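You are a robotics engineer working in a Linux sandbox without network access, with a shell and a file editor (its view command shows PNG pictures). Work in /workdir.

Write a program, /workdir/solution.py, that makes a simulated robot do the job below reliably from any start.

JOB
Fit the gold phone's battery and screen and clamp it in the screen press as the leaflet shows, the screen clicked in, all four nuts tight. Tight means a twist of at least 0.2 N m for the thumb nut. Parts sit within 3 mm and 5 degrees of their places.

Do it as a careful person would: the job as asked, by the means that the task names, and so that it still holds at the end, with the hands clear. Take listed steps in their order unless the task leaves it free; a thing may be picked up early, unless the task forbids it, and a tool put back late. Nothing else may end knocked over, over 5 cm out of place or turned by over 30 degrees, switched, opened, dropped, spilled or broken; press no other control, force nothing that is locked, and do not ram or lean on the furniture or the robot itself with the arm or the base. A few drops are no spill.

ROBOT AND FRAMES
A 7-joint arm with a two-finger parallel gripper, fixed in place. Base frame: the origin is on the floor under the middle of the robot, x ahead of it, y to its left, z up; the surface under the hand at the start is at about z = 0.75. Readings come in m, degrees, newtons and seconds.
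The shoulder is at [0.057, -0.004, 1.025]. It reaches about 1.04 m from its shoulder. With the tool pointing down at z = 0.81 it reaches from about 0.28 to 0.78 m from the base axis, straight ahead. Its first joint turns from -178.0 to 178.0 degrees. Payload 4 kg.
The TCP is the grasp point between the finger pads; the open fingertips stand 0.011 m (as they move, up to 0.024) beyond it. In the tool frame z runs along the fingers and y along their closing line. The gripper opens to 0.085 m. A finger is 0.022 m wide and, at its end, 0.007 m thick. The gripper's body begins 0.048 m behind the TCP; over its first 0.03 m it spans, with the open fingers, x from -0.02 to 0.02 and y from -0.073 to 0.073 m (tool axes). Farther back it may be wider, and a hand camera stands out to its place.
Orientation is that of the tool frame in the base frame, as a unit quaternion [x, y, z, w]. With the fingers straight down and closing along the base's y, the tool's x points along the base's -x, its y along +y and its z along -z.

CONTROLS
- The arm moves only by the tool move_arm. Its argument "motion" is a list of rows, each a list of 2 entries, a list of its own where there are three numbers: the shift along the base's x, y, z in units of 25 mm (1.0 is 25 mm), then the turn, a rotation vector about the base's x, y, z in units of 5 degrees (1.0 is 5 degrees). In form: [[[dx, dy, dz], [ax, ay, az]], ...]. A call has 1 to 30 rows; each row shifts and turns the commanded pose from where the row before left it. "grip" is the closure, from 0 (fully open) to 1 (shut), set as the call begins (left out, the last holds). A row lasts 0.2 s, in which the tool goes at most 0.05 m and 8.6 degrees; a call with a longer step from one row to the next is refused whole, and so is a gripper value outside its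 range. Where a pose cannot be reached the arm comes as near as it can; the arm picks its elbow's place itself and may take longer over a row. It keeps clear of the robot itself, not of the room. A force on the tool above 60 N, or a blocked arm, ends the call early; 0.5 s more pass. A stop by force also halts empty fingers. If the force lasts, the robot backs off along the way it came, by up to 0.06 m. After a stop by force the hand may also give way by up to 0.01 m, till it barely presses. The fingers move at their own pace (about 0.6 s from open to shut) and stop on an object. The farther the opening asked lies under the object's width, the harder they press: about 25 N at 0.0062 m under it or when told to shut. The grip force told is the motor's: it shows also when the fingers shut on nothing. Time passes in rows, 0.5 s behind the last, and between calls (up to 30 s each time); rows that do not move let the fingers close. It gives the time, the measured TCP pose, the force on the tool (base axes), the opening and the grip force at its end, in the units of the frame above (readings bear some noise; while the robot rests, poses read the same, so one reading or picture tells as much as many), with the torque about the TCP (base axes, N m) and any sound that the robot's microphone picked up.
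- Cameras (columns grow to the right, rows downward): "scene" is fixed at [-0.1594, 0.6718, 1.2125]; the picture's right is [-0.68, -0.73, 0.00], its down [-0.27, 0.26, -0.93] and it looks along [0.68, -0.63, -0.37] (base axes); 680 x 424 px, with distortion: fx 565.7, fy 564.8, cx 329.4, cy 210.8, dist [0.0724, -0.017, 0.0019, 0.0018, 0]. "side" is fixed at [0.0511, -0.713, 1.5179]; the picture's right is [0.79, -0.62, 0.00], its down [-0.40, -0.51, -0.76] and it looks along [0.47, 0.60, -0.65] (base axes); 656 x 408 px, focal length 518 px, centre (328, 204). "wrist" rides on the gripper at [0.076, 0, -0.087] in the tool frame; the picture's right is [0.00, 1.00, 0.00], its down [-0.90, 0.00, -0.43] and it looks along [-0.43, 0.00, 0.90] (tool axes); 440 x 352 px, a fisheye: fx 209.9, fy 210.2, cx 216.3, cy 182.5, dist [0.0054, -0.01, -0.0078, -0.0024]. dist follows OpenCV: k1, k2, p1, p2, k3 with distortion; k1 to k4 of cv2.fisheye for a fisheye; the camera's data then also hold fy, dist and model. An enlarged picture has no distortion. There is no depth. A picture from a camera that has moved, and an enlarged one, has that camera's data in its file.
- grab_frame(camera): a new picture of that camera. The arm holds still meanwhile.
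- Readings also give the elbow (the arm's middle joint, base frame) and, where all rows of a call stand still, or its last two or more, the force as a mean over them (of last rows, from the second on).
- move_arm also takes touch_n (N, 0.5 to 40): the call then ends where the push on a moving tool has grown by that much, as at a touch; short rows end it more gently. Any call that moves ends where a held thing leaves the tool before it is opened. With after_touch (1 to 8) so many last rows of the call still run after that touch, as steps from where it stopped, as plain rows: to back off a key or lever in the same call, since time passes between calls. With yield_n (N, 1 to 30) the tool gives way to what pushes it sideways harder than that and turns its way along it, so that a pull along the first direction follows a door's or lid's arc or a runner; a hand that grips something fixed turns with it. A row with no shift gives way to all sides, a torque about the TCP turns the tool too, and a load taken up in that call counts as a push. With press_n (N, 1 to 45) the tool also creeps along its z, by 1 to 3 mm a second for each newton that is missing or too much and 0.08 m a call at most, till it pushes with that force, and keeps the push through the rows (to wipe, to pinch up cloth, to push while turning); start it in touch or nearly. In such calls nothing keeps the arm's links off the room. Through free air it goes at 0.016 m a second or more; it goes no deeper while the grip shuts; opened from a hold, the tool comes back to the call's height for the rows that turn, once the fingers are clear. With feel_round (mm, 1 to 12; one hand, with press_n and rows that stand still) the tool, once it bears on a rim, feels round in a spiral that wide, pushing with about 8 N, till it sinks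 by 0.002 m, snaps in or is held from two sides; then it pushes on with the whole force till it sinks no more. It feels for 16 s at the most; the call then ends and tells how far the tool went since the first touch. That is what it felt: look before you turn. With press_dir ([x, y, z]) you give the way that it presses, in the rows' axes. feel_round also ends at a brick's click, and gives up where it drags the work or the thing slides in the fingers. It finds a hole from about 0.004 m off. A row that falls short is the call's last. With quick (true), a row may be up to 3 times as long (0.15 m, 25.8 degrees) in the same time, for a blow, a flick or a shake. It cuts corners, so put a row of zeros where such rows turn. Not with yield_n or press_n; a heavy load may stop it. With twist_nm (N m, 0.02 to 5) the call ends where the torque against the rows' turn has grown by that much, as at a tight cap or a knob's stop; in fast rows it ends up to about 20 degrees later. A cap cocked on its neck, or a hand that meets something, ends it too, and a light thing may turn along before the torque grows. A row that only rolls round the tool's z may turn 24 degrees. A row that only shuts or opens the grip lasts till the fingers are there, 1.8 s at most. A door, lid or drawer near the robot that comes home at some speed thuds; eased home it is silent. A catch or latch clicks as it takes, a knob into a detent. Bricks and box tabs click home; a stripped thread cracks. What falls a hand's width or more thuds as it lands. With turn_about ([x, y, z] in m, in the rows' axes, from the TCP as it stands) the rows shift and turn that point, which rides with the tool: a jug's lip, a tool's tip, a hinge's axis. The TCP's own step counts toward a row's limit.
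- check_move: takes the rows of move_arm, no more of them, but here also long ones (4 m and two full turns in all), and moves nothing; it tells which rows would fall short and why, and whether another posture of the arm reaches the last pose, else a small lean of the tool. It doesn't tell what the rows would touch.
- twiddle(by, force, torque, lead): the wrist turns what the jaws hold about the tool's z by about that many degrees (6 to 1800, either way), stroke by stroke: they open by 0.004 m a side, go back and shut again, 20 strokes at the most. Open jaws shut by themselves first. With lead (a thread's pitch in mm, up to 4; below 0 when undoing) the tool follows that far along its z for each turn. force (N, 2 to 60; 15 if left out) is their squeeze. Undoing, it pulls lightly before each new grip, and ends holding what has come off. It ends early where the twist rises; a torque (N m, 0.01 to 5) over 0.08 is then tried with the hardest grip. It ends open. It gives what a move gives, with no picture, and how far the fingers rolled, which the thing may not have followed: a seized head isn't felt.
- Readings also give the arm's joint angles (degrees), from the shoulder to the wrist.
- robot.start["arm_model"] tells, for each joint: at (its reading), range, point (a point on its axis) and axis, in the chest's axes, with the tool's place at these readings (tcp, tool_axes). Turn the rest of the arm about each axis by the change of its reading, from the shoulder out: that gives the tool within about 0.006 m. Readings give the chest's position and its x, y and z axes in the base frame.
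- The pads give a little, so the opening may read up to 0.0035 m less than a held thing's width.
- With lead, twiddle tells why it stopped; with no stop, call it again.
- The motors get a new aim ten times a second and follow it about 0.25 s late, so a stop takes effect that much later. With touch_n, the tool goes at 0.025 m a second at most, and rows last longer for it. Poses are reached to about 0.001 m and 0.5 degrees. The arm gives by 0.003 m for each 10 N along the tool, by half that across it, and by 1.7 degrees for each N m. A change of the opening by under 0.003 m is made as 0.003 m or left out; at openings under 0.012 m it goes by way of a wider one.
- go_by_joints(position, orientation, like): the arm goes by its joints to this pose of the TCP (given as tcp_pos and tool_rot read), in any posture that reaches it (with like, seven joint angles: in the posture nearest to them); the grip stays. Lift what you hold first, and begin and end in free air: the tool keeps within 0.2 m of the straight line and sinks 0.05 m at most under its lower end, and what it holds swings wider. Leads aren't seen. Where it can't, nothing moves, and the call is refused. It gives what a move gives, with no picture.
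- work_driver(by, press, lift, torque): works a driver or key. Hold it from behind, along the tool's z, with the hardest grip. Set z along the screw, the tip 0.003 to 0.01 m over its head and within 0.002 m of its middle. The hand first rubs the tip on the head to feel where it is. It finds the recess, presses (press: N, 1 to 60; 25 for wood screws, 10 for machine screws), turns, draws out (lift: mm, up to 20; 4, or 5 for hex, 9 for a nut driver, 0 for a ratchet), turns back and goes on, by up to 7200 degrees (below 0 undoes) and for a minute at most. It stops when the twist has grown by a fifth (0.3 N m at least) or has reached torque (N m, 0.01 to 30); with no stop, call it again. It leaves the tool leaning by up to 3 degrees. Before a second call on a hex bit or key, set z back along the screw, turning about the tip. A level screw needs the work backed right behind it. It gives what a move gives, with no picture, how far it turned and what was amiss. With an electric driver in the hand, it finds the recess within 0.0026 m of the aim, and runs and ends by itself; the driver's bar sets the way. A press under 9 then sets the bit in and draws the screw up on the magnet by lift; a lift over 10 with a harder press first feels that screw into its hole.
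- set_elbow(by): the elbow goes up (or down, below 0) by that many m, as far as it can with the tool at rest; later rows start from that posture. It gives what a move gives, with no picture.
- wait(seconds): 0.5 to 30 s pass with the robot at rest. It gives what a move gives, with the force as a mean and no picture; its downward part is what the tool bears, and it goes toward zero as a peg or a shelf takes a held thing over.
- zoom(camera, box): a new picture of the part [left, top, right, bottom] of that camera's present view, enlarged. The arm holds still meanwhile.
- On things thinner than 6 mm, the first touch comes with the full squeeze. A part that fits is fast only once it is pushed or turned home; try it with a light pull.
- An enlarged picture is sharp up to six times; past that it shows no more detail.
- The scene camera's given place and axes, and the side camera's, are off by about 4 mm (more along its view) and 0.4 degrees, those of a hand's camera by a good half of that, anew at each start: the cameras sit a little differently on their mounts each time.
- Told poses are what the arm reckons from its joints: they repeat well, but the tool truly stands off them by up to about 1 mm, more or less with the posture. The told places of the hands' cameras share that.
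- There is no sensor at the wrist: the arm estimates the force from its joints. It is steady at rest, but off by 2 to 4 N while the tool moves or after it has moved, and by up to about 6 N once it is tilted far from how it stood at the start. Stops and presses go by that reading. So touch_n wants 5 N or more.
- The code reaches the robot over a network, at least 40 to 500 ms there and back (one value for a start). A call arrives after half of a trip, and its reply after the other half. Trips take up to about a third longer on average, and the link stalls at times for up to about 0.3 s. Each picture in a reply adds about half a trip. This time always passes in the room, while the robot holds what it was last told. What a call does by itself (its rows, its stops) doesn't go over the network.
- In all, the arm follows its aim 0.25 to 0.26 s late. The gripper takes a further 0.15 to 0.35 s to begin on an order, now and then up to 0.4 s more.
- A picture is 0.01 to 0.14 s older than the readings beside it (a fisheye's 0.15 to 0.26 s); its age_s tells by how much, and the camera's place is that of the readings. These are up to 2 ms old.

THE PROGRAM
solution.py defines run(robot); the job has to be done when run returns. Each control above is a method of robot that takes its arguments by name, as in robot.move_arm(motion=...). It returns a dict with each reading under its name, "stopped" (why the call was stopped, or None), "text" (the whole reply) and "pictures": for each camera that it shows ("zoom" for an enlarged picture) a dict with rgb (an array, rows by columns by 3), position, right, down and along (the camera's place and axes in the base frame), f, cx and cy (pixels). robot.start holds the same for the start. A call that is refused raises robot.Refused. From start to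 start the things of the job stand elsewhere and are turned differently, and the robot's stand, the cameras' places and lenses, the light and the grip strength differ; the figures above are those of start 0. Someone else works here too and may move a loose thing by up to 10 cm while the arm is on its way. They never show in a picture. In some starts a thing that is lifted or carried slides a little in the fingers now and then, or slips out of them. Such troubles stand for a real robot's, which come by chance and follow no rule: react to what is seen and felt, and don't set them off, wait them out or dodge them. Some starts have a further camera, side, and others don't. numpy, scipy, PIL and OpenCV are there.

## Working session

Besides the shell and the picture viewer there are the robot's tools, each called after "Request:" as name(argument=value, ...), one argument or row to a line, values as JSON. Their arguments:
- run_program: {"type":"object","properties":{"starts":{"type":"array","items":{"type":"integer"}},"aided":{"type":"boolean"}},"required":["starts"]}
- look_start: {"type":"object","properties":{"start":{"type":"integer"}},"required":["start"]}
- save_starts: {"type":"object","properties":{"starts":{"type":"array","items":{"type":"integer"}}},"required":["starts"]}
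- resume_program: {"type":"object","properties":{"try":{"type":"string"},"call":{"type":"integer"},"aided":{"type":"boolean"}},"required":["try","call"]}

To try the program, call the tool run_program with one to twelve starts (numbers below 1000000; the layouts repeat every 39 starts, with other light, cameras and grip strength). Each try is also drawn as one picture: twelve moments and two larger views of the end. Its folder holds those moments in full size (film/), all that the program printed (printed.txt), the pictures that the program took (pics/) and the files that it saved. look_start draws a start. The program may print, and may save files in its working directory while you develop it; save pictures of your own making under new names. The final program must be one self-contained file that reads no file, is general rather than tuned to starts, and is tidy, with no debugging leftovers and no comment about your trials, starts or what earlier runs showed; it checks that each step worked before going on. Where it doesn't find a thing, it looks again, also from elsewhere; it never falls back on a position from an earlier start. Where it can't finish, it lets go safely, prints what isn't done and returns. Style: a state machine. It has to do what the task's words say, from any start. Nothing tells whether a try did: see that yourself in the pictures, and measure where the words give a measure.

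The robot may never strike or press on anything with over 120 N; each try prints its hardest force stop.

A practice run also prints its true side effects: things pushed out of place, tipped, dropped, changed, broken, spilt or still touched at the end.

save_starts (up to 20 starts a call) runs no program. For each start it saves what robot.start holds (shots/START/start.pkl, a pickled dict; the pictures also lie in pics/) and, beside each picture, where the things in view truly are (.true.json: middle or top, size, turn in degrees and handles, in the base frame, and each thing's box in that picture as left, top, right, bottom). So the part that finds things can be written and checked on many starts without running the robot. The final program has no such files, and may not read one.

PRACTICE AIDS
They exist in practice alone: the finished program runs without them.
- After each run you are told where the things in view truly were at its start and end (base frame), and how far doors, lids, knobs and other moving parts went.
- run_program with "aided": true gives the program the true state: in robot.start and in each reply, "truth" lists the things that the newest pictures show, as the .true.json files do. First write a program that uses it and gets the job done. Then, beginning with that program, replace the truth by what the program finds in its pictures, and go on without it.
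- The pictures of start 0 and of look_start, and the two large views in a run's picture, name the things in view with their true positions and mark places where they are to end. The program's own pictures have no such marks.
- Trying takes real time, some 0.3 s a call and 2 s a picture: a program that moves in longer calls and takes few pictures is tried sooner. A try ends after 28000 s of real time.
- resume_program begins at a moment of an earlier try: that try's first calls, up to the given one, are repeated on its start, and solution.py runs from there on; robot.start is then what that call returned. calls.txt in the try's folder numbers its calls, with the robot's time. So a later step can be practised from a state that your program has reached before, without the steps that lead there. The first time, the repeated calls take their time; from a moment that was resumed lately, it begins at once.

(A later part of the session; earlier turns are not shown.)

```bash
cd /workdir && cat src/p1_core.py src/p2_shapes.py
```

```text
"""Fits a phone's battery and screen and clamps the phone in the screen press.

Lengths are in mm, angles in degrees, and a pose is a 4 x 4 matrix.
"""
import itertools
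from collections import namedtuple

import cv2
import numpy as np
from scipy import ndimage
from scipy.optimize import least_squares
from scipy.spatial import cKDTree
from scipy.spatial.transform import Rotation

TABLE_Z = 750.0
MAT_Z = TABLE_Z + 3.0
RISER_Z = MAT_Z + 8.0
PRESS_HEIGHT, PEG_HEIGHT, STUD_HEIGHT = 14.0, 8.0, 48.0
OPEN = 85.0


class Trouble(Exception):
    """A step did not go as planned and may be tried again."""


# ---------------------------------------------------------------- geometry

UP = np.array([0.0, 0.0, 1.0])


def norm(v):
    return float(np.linalg.norm(v))


def unit(v):
    v = np.asarray(v, float)
    return v / np.maximum(np.linalg.norm(v, axis=-1, keepdims=True), 1e-9)


def wrap(angle):
    return (angle + 180.0) % 360.0 - 180.0


def bearing(v):
    return float(np.degrees(np.arctan2(v[1], v[0])))


def angle_between(a, b):
    return float(np.degrees(np.arccos(np.clip(unit(a) @ unit(b), -1, 1))))


def shift(x=0.0, y=0.0, z=0.0):
    pose = np.eye(4)
    pose[:3, 3] = x, y, z
    return pose


def turn(x=0.0, y=0.0, z=0.0):
    """The pose of a rotation vector."""
    pose = np.eye(4)
    pose[:3, :3] = cv2.Rodrigues(np.radians([x, y, z]))[0]
    return pose


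def turn_vector(pose):
    return Rotation.from_matrix(pose[:3, :3]).as_rotvec(degrees=True)


def swing(a, b):
    """The shortest rotation vector that takes direction a to direction b."""
    return unit(np.cross(a, b)) * angle_between(a, b)


def level_pose(x, y, z, yaw):
    return shift(x, y, z) @ turn(z=yaw)


def inverse(pose):
    return np.linalg.inv(pose)


def apply(pose, points):
    return np.asarray(points, float) @ pose[:3, :3].T + pose[:3, 3]


def nudged(pose, step):
    """A pose shifted and turned in its own axes."""
    return pose @ shift(*step[:3]) @ turn(*step[3:])


def turned_about(pose, point, vector):
    return shift(*point) @ turn(*vector) @ shift(*-np.asarray(point)) @ pose


def placed(pose, point):
    """The same orientation at another point."""
    return shift(*(point - pose[:3, 3])) @ pose


def raised(pose, height):
    return shift(z=height) @ pose


def tilt_of(pose):
    return angle_between(pose[:3, 2], UP)


def grid(xs, ys, z=0.0):
    """Points of a level plane; rows follow y and columns follow x."""
    x, y = np.meshgrid(xs, ys)
    return np.stack([x, y, np.full(x.shape, float(z))], -1)


def span(half, step):
    count = int(round(half / step))
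    return np.arange(-count, count + 1) * float(step)


def peak_offset(before, peak, after):
    """Where a parabola through three samples peaks, from the middle one."""
    return 0.5 * (before - after) / np.minimum(before - 2 * peak + after, -1e-9)


# ---------------------------------------------------------------- pictures

class Picture:
    """One picture with its camera. For the hand camera, also the hand's pose and opening."""

    def __init__(self, data, mount=np.eye(4), tool=None, gap=None):
        self.rgb = np.asarray(data["rgb"], np.float32)
        self.told = shift(*np.asarray(data["position"]) * 1000.0)
        axes = np.array([data["right"], data["down"], data["along"]]).T
        self.told[:3, :3] = Rotation.from_matrix(axes).as_matrix()
        self.focal = np.array([data["f"], data.get("fy", data["f"])], float)
        self.centre = np.array([data["cx"], data["cy"]]) - 0.5
        self.fisheye = data.get("model") == "fisheye"
        self.dist = np.asarray(data.get("dist", np.zeros(5)), float)
        self.tool, self.gap = tool, gap
        self.set_mount(mount)

    def set_mount(self, mount):
        """Applies the offset between the told camera and the true one."""
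        self.camera = self.told @ mount
        self.to_camera = inverse(self.camera)
        self.eye = self.camera[:3, 3]

    def pixels_of(self, local):
        """Pixels of points that are given in the camera's axes."""
        if self.fisheye:
            radius = np.maximum(np.hypot(local[..., 0], local[..., 1]), 1e-9)
            theta = np.minimum(np.arctan2(radius, local[..., 2]), 1.4)
            bent = theta * np.polyval([*self.dist[3::-1], 1.0], theta ** 2)
            plane = local[..., :2] * (bent / radius)[..., None]
        else:
            plane = np.clip(local[..., :2] / np.maximum(local[..., 2:], 1.0), -9, 9)
            if self.dist.any():
                square = np.minimum((plane ** 2).sum(-1, keepdims=True), 1.0)
                plane = plane * (1 + self.dist[0] * square + self.dist[1] * square ** 2)
        return plane * self.focal + self.centre

    def project(self, points):
        return self.pixels_of(apply(self.to_camera, points))

    def contains(self, pixels, margin=2.0):
        size = np.array(self.rgb.shape[1::-1]) - 1
        inside = ((pixels >= margin) & (pixels <= size - margin)).all(-1)
        if self.fisheye:
            inside &= np.linalg.norm((pixels - self.centre) / self.focal, axis=-1) < 0.98
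        return inside

    def sample(self, pixels, image=None):
        """Colours at a two-dimensional array of pixels."""
        pixels = pixels.astype(np.float32)
        return cv2.remap(self.rgb if image is None else image, pixels[..., 0], pixels[..., 1],
                         cv2.INTER_LINEAR, borderMode=cv2.BORDER_REPLICATE)

    def colours(self, points):
        return self.sample(self.project(points))


# ---------------------------------------------------------------- colours

# Hue, saturation and brightness, each as (none, full, full, none); the bench top is grey 128.
ANY = (-2e3, -1e3, 1e3, 2e3)
COLOURS = {
    "red": ((-25, -15, 12, 19), (0.28, 0.42, 2, 3), (25, 45, 1e3, 2e3)),
    "orange": ((13, 20, 31, 36), (0.42, 0.58, 2, 3), (40, 70, 1e3, 2e3)),
    "brass": ((27, 33, 61, 78), (0.22, 0.36, 2, 3), (40, 70, 1e3, 2e3)),
    "yellow": ((32, 38, 58, 72), (0.3, 0.5, 2, 3), (80, 120, 1e3, 2e3)),
    "gold": ((20, 29, 65, 95), (0.1, 0.2, 0.6, 0.72), (30, 60, 1e3, 2e3)),
    "green": ((100, 125, 168, 182), (0.2, 0.35, 2, 3), (15, 30, 1e3, 2e3)),
    "blue": ((185, 198, 222, 232), (0.3, 0.45, 2, 3), (25, 50, 1e3, 2e3)),
    "grey": (ANY, (-2, -1, 0.15, 0.28), (65, 100, 1e3, 2e3)),
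    "slate": (ANY, (-2, -1, 0.17, 0.32), (25, 50, 135, 185)),
    "white": (ANY, (-2, -1, 0.17, 0.32), (110, 160, 1e3, 2e3)),
    "black": (ANY, (-2, -1, 0.32, 0.55), (-2, -1, 72, 108)),
    "any": (ANY, ANY, ANY),
}


def likeness(rgb, colour):
    """How much each pixel of an image looks like a named colour, from 0 to 1."""
    hsv = cv2.cvtColor(np.ascontiguousarray(rgb, np.float32), cv2.COLOR_RGB2HSV)
    hsv[..., 0] = (hsv[..., 0] + 60) % 360 - 60
    return np.prod([np.interp(hsv[..., i], band, (0, 1, 1, 0))
                    for i, band in enumerate(COLOURS[colour])], 0).astype(np.float32)


# ---------------------------------------------------------------- shapes

LIGHT, DARK = 1, -1


def rectangle(x0, x1, y0, y1, radius=0.0):
    """A counter-clockwise outline with rounded corners."""
    corners = [(x1 - radius, y1 - radius), (x0 + radius, y1 - radius),
               (x0 + radius, y0 + radius), (x1 - radius, y0 + radius)]
    steps = (0, 30, 60, 90) if radius else (0,)
    return np.array([(x + radius * np.cos(a), y + radius * np.sin(a))
                     for k, (x, y) in enumerate(corners) for a in np.radians(np.add(steps, 90 * k))])


def slab(length, width, radius=0.0):
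    return rectangle(-length / 2, length / 2, -width / 2, width / 2, radius)


def circle(radius, x=0.0, y=0.0, count=24):
    a = np.linspace(0, 2 * np.pi, count, endpoint=False)
    return np.c_[np.cos(a), np.sin(a)] * radius / np.cos(np.pi / count) + (x, y)


def ring(outline, z):
    return np.c_[outline, np.full(len(outline), float(z))]


def prism(outline, bottom, top):
    """A convex solid as planes (normal, offset) that are negative inside."""
    normals = unit(np.roll(outline, -1, 0) - outline) @ [[0, -1], [1, 0]]
    sides = np.c_[normals, np.zeros(len(outline)), -(normals * outline).sum(1)]
    return np.vstack([sides, [0, 0, 1, -top], [0, 0, -1, bottom]])


def hidden(points, eye, solids, margin):
    """Which points cannot be seen from the eye past solids that are grown by a margin."""
    result = np.zeros(len(points), bool)
    for planes in solids:
        here = points @ planes[:, :3].T + planes[:, 3] - margin
        slope = planes[:, :3] @ eye + planes[:, 3] - margin - here
        crossing = -here / np.where(np.abs(slope) < 1e-9, 1e-9, slope)
        result |= np.where(slope < 0, crossing, 0).max(1) < np.where(slope >= 0, crossing, 1).min(1)
    return result


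class Shape:
    """Edges, solids and coloured patches of a thing. Its origin is the middle of its foot."""

    def __init__(self, rings, colour, solids=None, spacing=2.0, fillet=0.0):
        self.colour, self.spacing, self.fillet = colour, spacing, fillet
        self.corners = np.vstack(rings)
        self.size = np.ptp(self.corners, axis=0)
        self.height = self.corners[:, 2].max()
        self.middle = np.array([0, 0, self.height - self.size[2] / 2])
        self.radius = np.linalg.norm(self.corners - self.middle, axis=1).max()
        widest = max(rings, key=lambda r: np.ptp(r[:, 0]))[:, :2]
        self.solids = solids or [prism(widest, rings[0][0, 2], self.height)]
        self.edges = np.zeros((0, 4, 3))  # point, direction and the normals of the two faces
        self.marks = np.zeros(0)  # 1 round a light mark, -1 round a dark one, 0 on the body's own edges
        self.patches = []
        self._loft(rings)
        self.surface = self._surface_points()

    def _add_edge(self, a, b, face, other_face, mark=0):
        count = max(1, int(norm(b - a) / self.spacing))
        rows = [(a + (b - a) * (k + 0.5) / count, unit(b - a), face, other_face) for k in range(count)]
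        self.edges = np.concatenate([self.edges, rows])
        self.marks = np.r_[self.marks, [mark] * count]

    def _loft(self, rings):
        count = len(rings[0])
        bands = [unit(np.cross(np.roll(low, -1, 0) - low, high - low)) for low, high in zip(rings, rings[1:])]
        faces = [np.tile(-UP, (count, 1)), *bands, np.tile(UP, (count, 1))]
        for level, points in enumerate(rings):
            below, above = faces[level], faces[level + 1]
            for k in range(count):
                if below[k] @ above[k] < 0.9:
                    self._add_edge(points[k], points[(k + 1) % count], below[k], above[k])
                if level < len(bands) and above[k - 1] @ above[k] < 0.999:
                    self._add_edge(points[k], rings[level + 1][k], above[k - 1], above[k])

    def _surface_points(self):
        axes = [np.linspace(low, high, int((high - low) / 4) + 2)
                for low, high in zip(self.corners.min(0), self.corners.max(0))]
        points = np.array(list(itertools.product(*axes)))
        depth = np.min([(points @ s[:, :3].T + s[:, 3]).max(1) for s in self.solids], 0)
        return np.vstack([points[(depth < 0.01) & (depth > -1.5)], self.corners, self.edges[::2, 0]])

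    def mark(self, tone, outline, z=None):
        """Adds the outline of a light or dark area on the upper side, or at z = 0 on the underside."""
        points = ring(outline, self.height if z is None else z)
        face = -UP if z == 0 else UP
        for a, b in zip(points, np.roll(points, -1, 0)):
            self._add_edge(a, b, face, unit(np.cross(b - a, UP)), tone)
        return self

    def patch(self, colour, outline, hole=None, wanted=True):
        """Adds an area that, seen from above, has a colour (or has not)."""
        self.patches.append((colour, outline, hole, wanted))
        return self


def plain_slab(length, width, height, radius, fillet, colour):
    outline = slab(length, width, radius)
    return Shape([ring(outline, 0), ring(outline, height)], colour, fillet=fillet)


def one_colour_slab(length, width, height, radius, fillet, colour):
    return (plain_slab(length, width, height, radius, fillet, colour)
            .patch(colour, slab(length - 4, width - 4))
            .patch(colour, slab(length + 26, width + 26), slab(length + 8, width + 8), wanted=False))


def stop_shape():
    def outline(inner):
        return np.array([(-14, -14), (14, -14), (14, inner), (inner, inner), (inner, 14), (-14, 14)], float)

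    arms = [np.vstack([prism(rectangle(-14, x, -14, y), 0, 24), [*unit(bevel), -20.5 / 2 ** 0.5]])
            for x, y, bevel in ((14, -2, (0, 1, 1)), (-2, 14, (1, 0, 1)))]
    rings = [ring(outline(-2), 0), ring(outline(-2), 22.5), ring(outline(-3.5), 24)]
    return (Shape(rings, "red", arms, 1.5)
            .patch("red", circle(9)).patch("red", circle(36), circle(28), wanted=False))


def nut_shape():
    collar, head = circle(7.5, count=36), circle(12.6, count=36)
    rings = [ring(collar, 0), ring(collar, 6), ring(head, 6), ring(head, 16)]
    return (Shape(rings, "brass", [prism(collar, 0, 6), prism(head, 6, 16)], 1.0)
            .mark(DARK, circle(4.1)).mark(DARK, circle(3.7), 0)
            .patch("brass", circle(11), circle(5)).patch("brass", circle(26), circle(19), wanted=False))


def body_shape():
    bay, speaker, shield = rectangle(-41, 25, -9, 23), rectangle(-55, -46, -21, 21), rectangle(37, 51, 0, 18)
    shape = (plain_slab(122, 58, 7.2, 6.5, 0.5, "gold").mark(DARK, slab(119, 55, 5))
             .mark(LIGHT, rectangle(35.5, 52.5, -2.0, 20.0, 1), 5)
             .mark(LIGHT, rectangle(-10, 20, -22.5, -14.5, 1), 5)
             .patch("gold", bay).patch("black", speaker).patch("grey", shield))
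    within_rim = (np.abs(shape.surface[:, :2]) < (58, 26)).all(1)
    shape.surface[within_rim, 2] = np.minimum(shape.surface[within_rim, 2], 5)
    return shape


def battery_shape():
    return (plain_slab(68, 34, 4, 1.5, 0.5, "any").mark(LIGHT, rectangle(26.2, 33.2, -16, 16))
            .patch("slate", rectangle(-32, 23, -15, 15), rectangle(-28, 20, -5, 3))
            .patch("yellow", rectangle(28, 32, -14, 14))
            .patch("yellow", rectangle(16, 44, -24, 24), rectangle(24, 36, -18, 18), wanted=False))


def screen_shape():
    glass = rectangle(-51.7, 46, -24.3, 24.3)
    return (plain_slab(119, 55, 2, 5, 0.3, "white").mark(DARK, glass).patch("black", glass * 0.93)
            .patch("white", rectangle(48, 58, -24, 24)).patch("white", rectangle(-58, -53, -24, 24)))


def bar_shape():
    return (one_colour_slab(118, 18, 12, 3, 0.5, "black")
            .mark(DARK, circle(3.3, -48, 0, 20)).mark(DARK, circle(3.3, 48, 0, 20)))


# ---------------------------------------------------------------- the parts

# A way to hold a part: the point between the pads, the hand camera's bearing, the width held, how far
# the tips go beyond the point, and a cost. Only a pinch that costs under 10 will do for fitting the part.
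Pinch = namedtuple("Pinch", "point heading width depth cost")


def pinches(point, across, width, depth, cost=0):
    return [Pinch(point, across + side, width, depth, cost) for side in (90, -90)]


def pinches_across(width, height, tips):
    return [pinch for x in (0, -20, 20, -35, 35, -50, 50)
            for pinch in pinches((x, 0, height / 2), 90, width, height / 2 - tips, abs(x) / 2)]


class Kind:
    """A kind of part and how it is handled.

    entry: the height over the press at which its foot first meets what guides it to its place
    lean: how far the hand may lean while fitting it
    blur: the pitch and the roll that the pictures do not tell from level
    spins: turns about its upright axis that leave it the same
    yaws: turns that its colours alone do not tell apart
    tumbles: the ways in which it can lie other than upright, as rotation vectors, the handiest first
    squeeze: how far under its width the jaws are set"""

    def __init__(self, name, shape, holds, entry, lean=0, blur=(2.5, 6), spins=(0,), yaws=(0,), tumbles=(),
                 squeeze=9):
        self.name, self.shape, self.pinches, self.entry, self.lean = name, shape, holds, entry, lean
        self.blur, self.spins, self.yaws, self.squeeze = blur, spins, yaws, squeeze
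        self.rests = [turn(*vector) for vector in ((0, 0, 0), *tumbles)]


STOP = Kind("corner stop", stop_shape(),
            pinches((-8, 0, 15), 90, 28, 9) + pinches((0, -8, 15), 0, 28, 9)
            + pinches((12, -8, 15), 90, 12, 9, 30) + pinches((-8, 12, 15), 0, 12, 9, 30),
            PEG_HEIGHT, lean=12, blur=(3, 3), yaws=range(0, 360, 30), squeeze=OPEN,
            tumbles=[(90, 0, 0), (0, -90, 0), (-90, 0, 0), (0, 90, 0), (-63.6, 63.6, 0), (180, 0, 0)])
PAD = Kind("silicone pad", one_colour_slab(122, 58, 5, 6.5, 1, "blue"), pinches_across(58, 5, 1.2), 24, lean=25)
BODY = Kind("phone body", body_shape(), pinches_across(58, 7, 1.5), 24, lean=25)
BATTERY = Kind("battery", battery_shape(),
               pinches((0, 0, 2), 0, 68, 1.5)
               + [pinch for x in (0, -20, 20) for pinch in pinches((x, 0, 2), 90, 34, 1.5, 10 + abs(x))],
               13, lean=12, blur=(4, 7), squeeze=4)
SCREEN = Kind("screen", screen_shape(), pinches_across(55, 2, -2), 24, lean=10, squeeze=3)
CUSHION = Kind("cushion", one_colour_slab(122, 58, 6, 6.5, 1, "orange"), pinches_across(58, 6, 1.5), 24, lean=25)
PLATE = Kind("pressure plate", one_colour_slab(122, 58, 9, 6.5, 1, "grey"), pinches_across(58, 9, 1.5), 24, lean=25)
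BAR = Kind("clamp bar", bar_shape(), pinches_across(18, 12, 3), STUD_HEIGHT,
           lean=12, blur=(2.5, 4), spins=(0, 180), tumbles=[(90, 0, 0)], squeeze=OPEN)
NUT = Kind("thumb nut", nut_shape(), [Pinch((x, 0, 11), 0, 25.5, 6, 2 * abs(x)) for x in (0, -4, 4)],
           STUD_HEIGHT, blur=(7, 7), spins=range(0, 360, 15), yaws=range(0, 360, 45), squeeze=OPEN,
           tumbles=[(0, 49, 0), (0, -49, 0), (0, 90, 0), (0, -90, 0), (0, 135, 0), (180, 0, 0)])
FLAT = PAD, BODY, BATTERY, SCREEN, CUSHION, PLATE
KINDS = PAD, CUSHION, STOP, SCREEN, BODY, BAR, NUT, BATTERY, PLATE  # the most distinct come first


# ---------------------------------------------------------------- the press and its bench

# The press's frame: origin in the middle of its top, x toward its label, y toward the bench's front.
SIGNS = np.array([(1, -1), (-1, -1), (1, 1), (-1, 1)])
SCREWS = ring(SIGNS * (88.0, 50.0), 1.6)
PEGS = SIGNS * (67.5, 35.5)
STUDS = SIGNS * (28.0, 48.0)
LABEL = rectangle(82, 94, -18, 18, 2)
PRESS = (Shape([ring(slab(196, 120, 6), -PRESS_HEIGHT), ring(slab(196, 120, 6), 0)], "grey").mark(DARK, LABEL)
         .patch("yellow", rectangle(84, 92, -16, 16))
         .patch("yellow", rectangle(72, 104, -28, 28), rectangle(80, 96, -20, 20), wanted=False)
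         .patch("grey", rectangle(-110, 78, -70, 70))
         .patch("green", rectangle(-200, 200, -110, 170), rectangle(-135, 135, -111, 171)))
BENCH = np.array([-450.0, 420.0, -300.0, 228.0])
MATS = np.array([(-355, -132, -130, 190), (130, 350, -130, 190)])
LEAFLET = np.array([[0, 0.894, 0.447, 129.7], [0, -1, 0, -330], [1, 0, 0, -216], [-1, 0, 0, -216],
                    [0, 0, 1, -262], [0, 0, -1, -PRESS_HEIGHT]])


def fixed_points():
    """Points on what stands fixed on the bench: the press, the leaflet and the tray beside the bench."""
    posts = [ring(circle(3, x, y, 6), z) for places, top in ((STUDS, STUD_HEIGHT), (PEGS, PEG_HEIGHT))
             for x, y in places for z in np.arange(top, 0, -4)]
    leaflet = [(x, -136 - rise / 2, rise - PRESS_HEIGHT) for x in span(216, 12) for rise in range(0, 281, 10)]
    props = [(x, y, rise - PRESS_HEIGHT) for x in (-216, 216) for rise in range(0, 200, 12)
             for y in np.arange(-136 - rise / 2, -330, -12)]
    tray = grid(np.arange(438, 600, 10), np.arange(-100, 200, 10), 22).reshape(-1, 3)
    return np.vstack([PRESS.surface[PRESS.surface[:, 2] > -12], *posts, leaflet, props, tray])


# ---------------------------------------------------------------- the hand's shape

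CAMERA_IN_TOOL = shift(75.7, 0, -87.3) @ turn(y=-25.5) @ turn(z=90)


def tip_length(gap):
    """How far the fingertips stand beyond the TCP at an opening."""
    return float(np.interp(gap, (0, 17, 34, 47, 60, 73, 85), (24.3, 24.3, 23.2, 21.5, 19.0, 15.5, 11.2)))


def hand_boxes(gap):
    """Boxes (x0, x1, y0, y1, z0, z1) round the hand, in the tool's axes. The first two are the pads."""
    half, tip = gap / 2, tip_length(gap)
    finger = [(-11, 11, half, half + 7, tip - 38, tip),
              (-7.5, 7.5, half + 7, half + 14, tip - 42, tip - 6.5),
              (-14, 14, half, half + 33, tip - 62, tip - 42),
              (-20, 20, half / 2, min(half + 55, 75), -96, tip - 58)]
    both = [(x0, x1, *sorted((side * y0, side * y1)), z0, z1)
            for x0, x1, y0, y1, z0, z1 in finger for side in (-1, 1)]
    return np.array(both + [(-18, 18, -42, 42, -100, -48), (-61, 40, -42, 42, -150, -90),
                            (58, 98, -15, 15, -124, -84), (-46, 86, -50, 50, -330, -143)], float)


def hand_solids(tool, gap):
    """The parts of the hand that its camera sees."""
    return [prism(rectangle(*box[:4]), *box[4:]) @ inverse(tool) for box in hand_boxes(gap)[:9]]
```

```bash
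cd /workdir && cat src/p3_vision.py src/p4_arm.py
```

```text
# ---------------------------------------------------------------- finding things

class Map:
    """Pictures laid flat on a level plane of a frame, each place as the steepest view shows it."""

    def __init__(self, pictures, frame, bounds, blockers=(), step=2.0):
        self.frame, self.step = frame, step
        self.local = grid(np.arange(bounds[0], bounds[1], step), np.arange(bounds[2], bounds[3], step))
        points = apply(frame, self.local)
        self.rgb, self.sight = np.zeros(points.shape, np.float32), np.zeros(points.shape)
        for picture in pictures:
            pixels, sight = picture.project(points), unit(picture.eye - points)
            better = picture.contains(pixels) & (sight[..., 2] > np.maximum(self.sight[..., 2], 0.45))
            solids = [*blockers, *hand_solids(picture.tool, picture.gap)]
            better[better] = ~hidden(points[better], picture.eye, solids, 3.0)
            self.rgb[better], self.sight[better] = picture.sample(pixels)[better], sight[better]
        self.seen = self.sight[..., 2] > 0

    def _patch_kernel(self, outline, hole, yaw):
        half = int(np.linalg.norm(outline, axis=1).max() / self.step) + 1
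        fine = np.zeros((4 * (2 * half + 1),) * 2, np.float32)
        for polygon, value in ((outline, 1.0), (hole, 0.0)):
            if polygon is not None:
                corners = (polygon @ turn(z=yaw)[:2, :2].T / self.step + half + 0.5) * 4 - 0.5
                cv2.fillPoly(fine, [np.round(corners).astype(np.int32)], value)
        kernel = cv2.resize(fine, None, fx=0.25, fy=0.25, interpolation=cv2.INTER_AREA)
        return kernel / kernel.sum()

    def spot(self, shape, yaws, least, most=8):
        """The best matches of a shape's coloured patches, as (score, pose of its top, line of sight)."""
        seen = self.seen.astype(np.float32)
        layers = {colour: np.dstack([likeness(self.rgb, colour) * seen, seen]) for colour, *_ in shape.patches}
        best, best_yaw = np.zeros_like(seen), np.zeros_like(seen)
        for yaw in yaws:
            score = seen.copy()
            for colour, outline, hole, wanted in shape.patches:
                sums = cv2.filter2D(layers[colour], -1, self._patch_kernel(outline, hole, yaw),
                                    borderType=cv2.BORDER_CONSTANT)
                share = sums[..., 0] / np.maximum(sums[..., 1], 0.8 if wanted else 0.05)
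                score *= share if wanted else (1 - share) ** 2
            best_yaw[score > best] = yaw
            best = np.maximum(best, score)
        best = cv2.GaussianBlur(best, (0, 0), 1.0) * seen
        found = []
        while len(found) < most and best.max() >= least:
            index = np.unravel_index(best.argmax(), best.shape)
            pose = level_pose(*self.local[index], best_yaw[index])
            found.append((float(best[index]), self.frame @ pose, self.sight[index]))
            near = np.abs(apply(inverse(pose), self.local))[..., :2] < shape.size[:2] * 0.6 + 6
            best[near.all(-1)] = 0
        return found


# ---------------------------------------------------------------- measuring things

PROFILE = np.arange(-20.0, 21.0)

# A measured pose, the share of the shape's edges that agree with it, and the share that was in view.
Fit = namedtuple("Fit", "pose support in_view")


def visible_edges(shape, pose, picture, blockers):
    """Indices of the edge points in view, and the share of them that nothing else hides."""
    points, _, face, other_face = shape.edges.transpose(1, 0, 2)
    eye = apply(inverse(pose), picture.eye)
    sight = unit(eye - points)
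    front, other_front = (face * sight).sum(1) > 0, (other_face * sight).sum(1) > 0
    sharp = ((face * other_face).sum(1) < 0.8) & (shape.size[2] > 10)
    index = np.flatnonzero(np.where(shape.marks != 0, front, (front != other_front) | (front & sharp)))
    index = index[(shape.marks[index] != 0) | ~hidden(points[index], eye, shape.solids, -0.3)]
    world = apply(pose, points[index])
    clear = picture.contains(picture.project(world), 5) & ~hidden(world, picture.eye, blockers, 0.7)
    return index[clear], clear.mean()


def match_edges(shape, pose, picture, index, reach):
    """Searches across each edge point for the picture's edge.

    Gives, in the shape's axes, the points, the directions of search, how far off the edges
    were found, how clear they were, and which of them are mere creases."""
    points, along, face, other_face = shape.edges[index].transpose(1, 0, 2)
    rays = apply(inverse(pose), picture.eye) - points
    across = unit(np.cross(rays, along))
    tone = shape.marks[index]
    marked = tone != 0
    bulge = (across * (other_face + face * ~marked[:, None])).sum(1)
    across *= np.where(bulge < 0, -1, 1)[:, None]
    outline = ((face * rays).sum(1) * (other_face * rays).sum(1) <= 0) & ~marked
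    rounded = outline & ((face * other_face).sum(1) < 0.5)
    points = points - across * (shape.fillet * (np.abs(bulge) - 1) * rounded)[:, None]
    step = max(reach / 14, 0.5 * norm(rays.mean(0)) / picture.focal[0])
    colours = picture.colours(apply(pose, points[:, None] + across[:, None] * (PROFILE * step)[:, None]))
    slope = ndimage.gaussian_filter1d(colours, 1.5, axis=1, order=1, mode="nearest")
    change = np.linalg.norm(slope, axis=-1)
    contrast = change / (ndimage.uniform_filter1d(colours.mean(-1), 9, axis=1) + 30)
    own = likeness(colours, shape.colour)
    inside, outside = np.maximum(np.roll(own, 2, 1), np.roll(own, 4, 1)), np.roll(own, -4, 1)
    beyond = np.where(outline[:, None], 1 - (0.25 if COLOURS[shape.colour][0] is ANY else 0.7) * outside, outside)
    gate = np.where(marked[:, None], slope.sum(-1) * tone[:, None] < 0, (0.1 + 0.9 * inside) * beyond)
    peaks = (change >= np.roll(change, 1, 1)) & (change > np.roll(change, -1, 1)) & (np.abs(PROFILE) <= 15)
    clarity = peaks * gate * contrast ** 2 / (contrast ** 2 + 0.025 ** 2)
    best = (clarity * contrast ** 0.25 * np.exp(-0.5 * (PROFILE * step / reach) ** 2)).argmax(1).clip(1, 39)
    rows = np.arange(len(best))
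    fine = peak_offset(*(change[rows, best + k] for k in (-1, 0, 1))).clip(-1, 1)
    return points, across, (PROFILE[best] + fine) * step, clarity[rows, best], ~outline & ~marked


def fit_edges(shape, pose, pictures, spread, reaches=(4, 2.5, 1.5, 0.8, 0.6), blockers=(), anchor=None):
    """Moves a pose till the shape's edges lie on those of the pictures.

    The spread tells how far it may plausibly shift and turn from the anchor, in the shape's axes."""
    anchor = pose if anchor is None else anchor
    prior = (0.5 / np.asarray(spread, float)) ** 2
    screens = [[*blockers, *hand_solids(p.tool, p.gap)] for p in pictures]
    for reach in reaches:
        views = [visible_edges(shape, pose, p, solids) for p, solids in zip(pictures, screens)]
        matches = [match_edges(shape, pose, p, index, reach) for p, (index, _) in zip(pictures, views)
                   if len(index) > 10]
        if not matches:
            return Fit(pose, 0.0, 0.0)
        points, across, offset, clarity, crease = (np.concatenate(column) for column in zip(*matches))
        lever = np.c_[across, np.radians(np.cross(points, across))]
        away = inverse(anchor) @ pose
        away = np.r_[away[:3, 3], turn_vector(away)]
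        step = np.zeros(6)
        for scale in (1.0, 0.6, 0.35, 0.25):
            weight = clarity * np.where(crease, 0.3, 1) / (1 + ((offset - lever @ step) / (scale * reach)) ** 2) ** 2
            step = np.linalg.solve(lever.T @ (lever * weight[:, None]) + np.diag(prior),
                                   lever.T @ (weight * offset) - prior * away)
        pose = nudged(pose, step)
    agrees = np.minimum(clarity * 2.5, 1) * np.exp(-((offset - lever @ step) / (0.5 * reaches[-1] + 0.35)) ** 2)
    sunk = apply(pose, shape.corners)[:, 2].min() < TABLE_Z - 2 - reaches[-1]
    return Fit(pose, float(agrees[~crease].mean() - 0.25 * sunk), float(np.mean([share for _, share in views])))


def merit(fit):
    return fit.support * min(1.0, 2 * fit.in_view)


def best_fit(shape, guesses, pictures, spread, blockers=(), anchor=None):
    """Tries each guess roughly, then refines the most promising ones."""
    rough = [fit_edges(shape, guess, pictures, spread, (7, 5, 3, 1.5), blockers, anchor) for guess in guesses]
    rough.sort(key=merit, reverse=True)
    fine = [fit_edges(shape, fit.pose, pictures, spread, (2.5, 1.5, 0.8, 0.6), blockers, anchor)
            for fit in rough[:3]]
    return max(fine, key=merit)


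def socket_evidence(pose, pictures):
    """Above zero if a corner stop shows its dark socket where a pose has it, below zero if it shows none."""
    evidence = 0.0
    for picture in pictures:
        inner, outer = (np.median(picture.colours(apply(pose, [ring(circle(radius, -8, -8), 0)]))[..., 0])
                        for radius in (1.5, 5.0))
        evidence += max(0.0, -pose[:3, 2] @ unit(picture.eye - pose[:3, 3])) * (0.8 - inner / max(outer, 1.0))
    return evidence


def coloured_middle(shape, middle, pictures):
    """The point near a given one at which all pictures show most of a small thing's colour."""
    offsets = np.array(list(itertools.product(span(27, 3), span(27, 3), span(18, 3))))
    ball = unit(list(itertools.product((-1, 0, 1), repeat=3))) * 10
    points = middle + offsets[:, None] + ball
    score = np.exp(-(offsets ** 2).sum(1) / 60 ** 2)
    for picture in pictures:
        pixels = picture.project(points)
        score *= (likeness(picture.sample(pixels), shape.colour) * picture.contains(pixels)).mean(1) + 1e-3
    return middle + offsets[score.argmax()]


def find_screw(picture, press, screw, reach):
    """The pixel of the dark cross of one of the press's screws, or None."""
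    step = 0.25
    offsets = span(reach + 4, step)
    points = apply(press, grid(offsets + screw[0], offsets + screw[1], screw[2]))
    middle = apply(press, [screw])
    if (not picture.contains(picture.project(middle), 8).all()
            or hidden(middle, picture.eye, hand_solids(picture.tool, picture.gap), 4.0).any()):
        return None
    grey = cv2.GaussianBlur(picture.colours(points).mean(-1), (0, 0), 1.2)
    dark = cv2.morphologyEx(grey, cv2.MORPH_BLACKHAT, cv2.getStructuringElement(cv2.MORPH_ELLIPSE, (15, 15)))
    dark = cv2.GaussianBlur(dark, (0, 0), 5.5)
    yy, xx, xy = (ndimage.gaussian_filter(dark, 1.0, order=order) for order in ((2, 0), (0, 2), (1, 1)))
    roundness = -(xx + yy) / 2 - np.hypot((xx - yy) / 2, xy)
    allowed = (np.hypot(*np.meshgrid(offsets, offsets)) < reach) & (dark == ndimage.maximum_filter(dark, 5))
    row, column = np.unravel_index((roundness * allowed).argmax(), dark.shape)
    if not allowed[row, column] or dark[row, column] < 1.5:
        return None
    x = offsets[column] + step * peak_offset(*dark[row, column - 1:column + 2])
    y = offsets[row] + step * peak_offset(*dark[row - 1:row + 2, column])
    return picture.project(apply(press, screw + (x, y, 0)))


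def calibrate(pictures, press):
    """Finds the press's pose and the hand camera's true mount from the screws in several views.

    Gives both, and how many sightings of screws agree with them."""
    def unpack(values):
        return nudged(np.eye(4), values[:6]), nudged(press, [*values[6:9], 0, 0, values[9]])

    def misses(values):
        mount, pose = unpack(values)
        for picture in pictures:
            picture.set_mount(mount)
        return np.array([(pixel - picture.project(apply(pose, screw))) * 180 / picture.focal[0]
                         for picture, screw, pixel in sightings]).reshape(-1, 2)

    spread = np.array([3, 3, 4, 0.3, 0.3, 0.3, 20, 20, 0.4, 10])
    values = np.zeros(10)
    for reach, scales in ((9, (2.0, 0.5)), (4, (0.5, 0.25)), (2, (0.2,))):
        sightings = [(p, screw, find_screw(p, unpack(values)[1], screw, reach)) for p in pictures for screw in SCREWS]
        sightings = [s for s in sightings if s[2] is not None]
        for scale in scales:
            for _ in range(3):
                weight = 1 / np.sqrt(1 + (np.linalg.norm(misses(values), axis=1, keepdims=True) / scale) ** 2)
                values = least_squares(lambda v: np.r_[(misses(v) * weight).ravel(), 0.12 * v / spread], values).x
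        agreeing = int((np.linalg.norm(misses(values), axis=1) < 0.5).sum())
    return *unpack(values), agreeing


# ---------------------------------------------------------------- the arm

SHOULDER = np.array([60.0, 0.0, 1025.0])
UPPER_ARM, FOREARM, WRIST_TO_TCP = 421.0, 314.0, 309.5
GIVE = 0.5  # mm by which the tool stays behind its aim for each newton of push
STILL = [[0, 0, 0], [0, 0, 0]]


def azimuth(point):
    return bearing(point - SHOULDER)


def tool_pose(point, heading, lean=(0, 0, 0)):
    """The tool pointing down with its camera toward a heading, then leant by a level rotation vector."""
    return shift(*point) @ turn(*lean) @ turn(z=heading) @ turn(x=180)


def lean_toward(direction, angle):
    """The rotation vector that swings the fingertips toward a bearing."""
    return turn(z=direction)[:3, 1] * -angle


def attitude(tool, roll=0.0):
    """The heading and the lean of a tool pose, with the wrist's roll taken nearest to a given one."""
    lean = swing(-UP, tool[:3, 2])
    near = azimuth(tool[:3, 3]) + roll
    return near + wrap(bearing((turn(*-lean) @ tool)[:3, 0]) - near), lean


def wrist_roll(tool):
    return attitude(tool)[0] - azimuth(tool[:3, 3])


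def wrist_of(tool):
    """The wrist's place as seen from the shoulder."""
    return tool[:3, 3] - WRIST_TO_TCP * tool[:3, 2] - SHOULDER


def reachable(tool):
    """Whether the arm takes a pose with its elbow up and its joints away from their ends."""
    wrist = wrist_of(tool)
    distance = norm(wrist)
    if not 250 < distance < UPPER_ARM + FOREARM - 12:
        return False
    bend = np.degrees(np.arccos((distance ** 2 + FOREARM ** 2 - UPPER_ARM ** 2) / (2 * distance * FOREARM)))
    pitch = np.degrees(np.arctan2(tool[:2, 2] @ unit(wrist[:2]), -tool[2, 2]))
    wrist_bend = 180 - angle_between(wrist, UP) - bend - pitch
    return 8 < wrist_bend < 108 and abs(wrist_roll(tool)) < 148 - 0.4 * angle_between(tool[:3, 2], -UP)


def poses_between(start, goal, step, turn_step, roll=0.0):
    """Evenly spaced tool poses up to the goal, which keep the wrist's roll within its range."""
    (heading, lean), (goal_heading, goal_lean) = attitude(start, roll), attitude(goal)
    way = goal[:3, 3] - start[:3, 3]
    count = int(max(norm(way) / step, (abs(goal_heading - heading) + norm(goal_lean - lean)) / turn_step)) + 1
    return [tool_pose(start[:3, 3] + t * way, heading + t * (goal_heading - heading), lean + t * (goal_lean - lean))
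            for t in np.arange(1, count + 1) / count]


class Arm:
    """The robot's controls in terms of poses. The aim is the pose last commanded."""

    def __init__(self, robot):
        self.robot = robot
        self.mount, self.gain = np.eye(4), np.ones(3, np.float32)
        self.reading = robot.wait(seconds=0.5)
        self.lens = Picture(robot.grab_frame(camera="wrist")["pictures"]["wrist"])
        self.aim = self.lens.told @ inverse(CAMERA_IN_TOOL)
        self.bias = np.array(self.reading["tcp_pos"]) * 1000 - self.aim[:3, 3]
        self.free_moves = 0
        self.heard = ""

    @property
    def tool(self):
        pose = shift(*np.array(self.reading["tcp_pos"]) * 1000 - self.bias)
        pose[:3, :3] = Rotation.from_quat(self.reading["tool_rot"]).as_matrix()
        return pose

    @property
    def gap(self):
        return self.reading["finger_gap"] * 1000

    @property
    def force(self):
        return np.array(self.reading["wrist_force"])

    @property
    def holds(self):
        return self.gap > 5 and self.reading["gripper_force"] > 2.5

    def call(self, control, **arguments):
        """Runs a control that gives readings, and tells why it stopped early, if it did."""
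        try:
            self.reading = getattr(self.robot, control)(**arguments)
        except self.robot.Refused as refusal:
            raise Trouble(f"{control} was refused: {refusal}") from None
        self.heard += self.reading["text"]
        return self.reading["stopped"]

    def take_aim_from_tool(self):
        self.aim, self.free_moves = self.tool, 0

    def rows_through(self, goals, step):
        rows, roll = [], self.reading["joint angles"][6]
        for goal in goals:
            for pose in poses_between(self.aim, goal, step, 8.0, roll):
                rows.append([((pose[:3, 3] - self.aim[:3, 3]) / 25).tolist(),
                             (turn_vector(pose @ inverse(self.aim)) / 5).tolist()])
                self.aim = pose
            roll = 0.0
        return rows

    def move(self, *goals, step=45.0):
        """Moves through free air and comes to rest."""
        rows = self.rows_through(goals, step) + [STILL]
        for first in range(0, len(rows), 30):
            stopped = self.call("move_arm", motion=rows[first:first + 30])
            if stopped:
                self.take_aim_from_tool()
                raise Trouble(f"a move was {stopped.split(';')[0]}")
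        miss = inverse(self.aim) @ self.tool
        self.free_moves += 1
        self.aim = nudged(self.aim, np.r_[miss[:3, 3], turn_vector(miss)] / min(self.free_moves, 4))
        if "out of reach" in self.reading["text"] and norm(miss[:3, 3]) + norm(turn_vector(miss)) > 4:
            self.take_aim_from_tool()
            raise Trouble("a pose was out of reach")

    def align(self, goal, tolerance=0.3):
        """Hops over a pose till the tool rests level with it, for the joints stick in very small moves."""
        self.move(goal, step=12)
        for attempt in range(8):
            self.settle()
            miss = (self.tool - goal)[:2, 3]
            if norm(miss) < tolerance + 0.03 * attempt:
                return
            self.aim = shift(*(self.tool - self.aim)[:2, 3] / 2) @ self.aim
            self.move(raised(goal, 4), raised(goal, 4), goal)

    def feel(self, goal, force=6.0, step=2.0):
        """Moves slowly toward a pose. Tells whether a touch ended the move."""
        step = max(step, norm(goal[:3, 3] - self.aim[:3, 3]) / 29)
        touched = bool(self.call("move_arm", motion=self.rows_through([goal], step), touch_n=force))
        if touched:
            self.take_aim_from_tool()
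        return touched

    def press(self, force, seconds=1.0, **options):
        """Pushes along the fingers."""
        stopped = self.call("move_arm", motion=[STILL] * round(seconds / 0.2), press_n=force, **options)
        self.take_aim_from_tool()
        return stopped

    def load(self, force, unloaded):
        """Makes the push straight down and this strong, given the force that is read in free air."""
        inward = unit((SHOULDER - self.tool[:3, 3]) * (1, 1, 0))
        for _ in range(6):
            excess = self.force - unloaded - force * UP
            if abs(excess[2]) < 2.0 and norm(excess[:2]) < 3.5:
                break
            step = GIVE * (excess * (0.6, 0.6, 1) - inward * excess[2] * 0.3)
            self.call("move_arm", motion=[[(step / 50).tolist(), [0, 0, 0]]] * 2 + [STILL] * 2)
        self.take_aim_from_tool()

    def screw(self, point, degrees, pitch):
        """Turns clockwise about the upright axis through a point, following a thread."""
        self.call("move_arm", motion=[[[0, 0, -pitch * 8 / 360 / 25], [0, 0, -8 / 5]]] * round(degrees / 8),
                  turn_about=((point - self.tool[:3, 3]) / 1000).tolist())
        self.settle()
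        self.take_aim_from_tool()

    def grip(self, gap):
        self.call("move_arm", motion=[STILL], grip=float(np.clip(1 - gap / OPEN, 0, 1)))

    def unwind(self, goal):
        """Goes to a pose in free air by the joints, into the posture with the elbow up."""
        self.call("go_by_joints", position=(goal[:3, 3] / 1000).tolist(),
                  orientation=Rotation.from_matrix(goal[:3, :3]).as_quat().tolist(),
                  like=[azimuth(goal[:3, 3]), 15, 0, 100, 0, 65, wrist_roll(goal)])
        self.take_aim_from_tool()

    def raise_elbow(self):
        if abs(self.reading["joint angles"][2]) > 35:
            self.call("set_elbow", by=0.3)

    def picture_of(self, data):
        picture = Picture(data, self.mount, gap=self.gap)
        picture.tool = picture.told @ inverse(CAMERA_IN_TOOL)
        picture.rgb *= self.gain
        return picture

    def settle(self):
        """Waits till the tool rests, since a picture is older than the pose told with it."""
        for _ in range(4):
            before = self.tool
            self.call("wait", seconds=0.5)
            if norm(self.tool[:3, 3] - before[:3, 3]) < 0.15:
                return

    def look(self):
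        self.settle()
        return self.picture_of(self.robot.grab_frame(camera="wrist")["pictures"]["wrist"])

    def zoom(self, points, margin=8.0):
        """An enlarged picture of the hand camera that shows some points with a margin round them."""
        self.settle()
        local = apply(inverse(self.tool @ CAMERA_IN_TOOL @ self.mount), points)
        pixels = self.lens.pixels_of(local)
        middle = (pixels.min(0) + pixels.max(0)) / 2
        half = np.ptp(pixels, axis=0).max() / 2 + margin * self.lens.focal[0] / norm(local.mean(0))
        size = self.lens.rgb.shape[1::-1]
        box = np.r_[np.clip(middle - half, 0, np.subtract(size, 40)), np.clip(middle + half, 40, size)]
        return self.picture_of(self.robot.zoom(camera="wrist", box=[int(v) for v in box])["pictures"]["zoom"])
```

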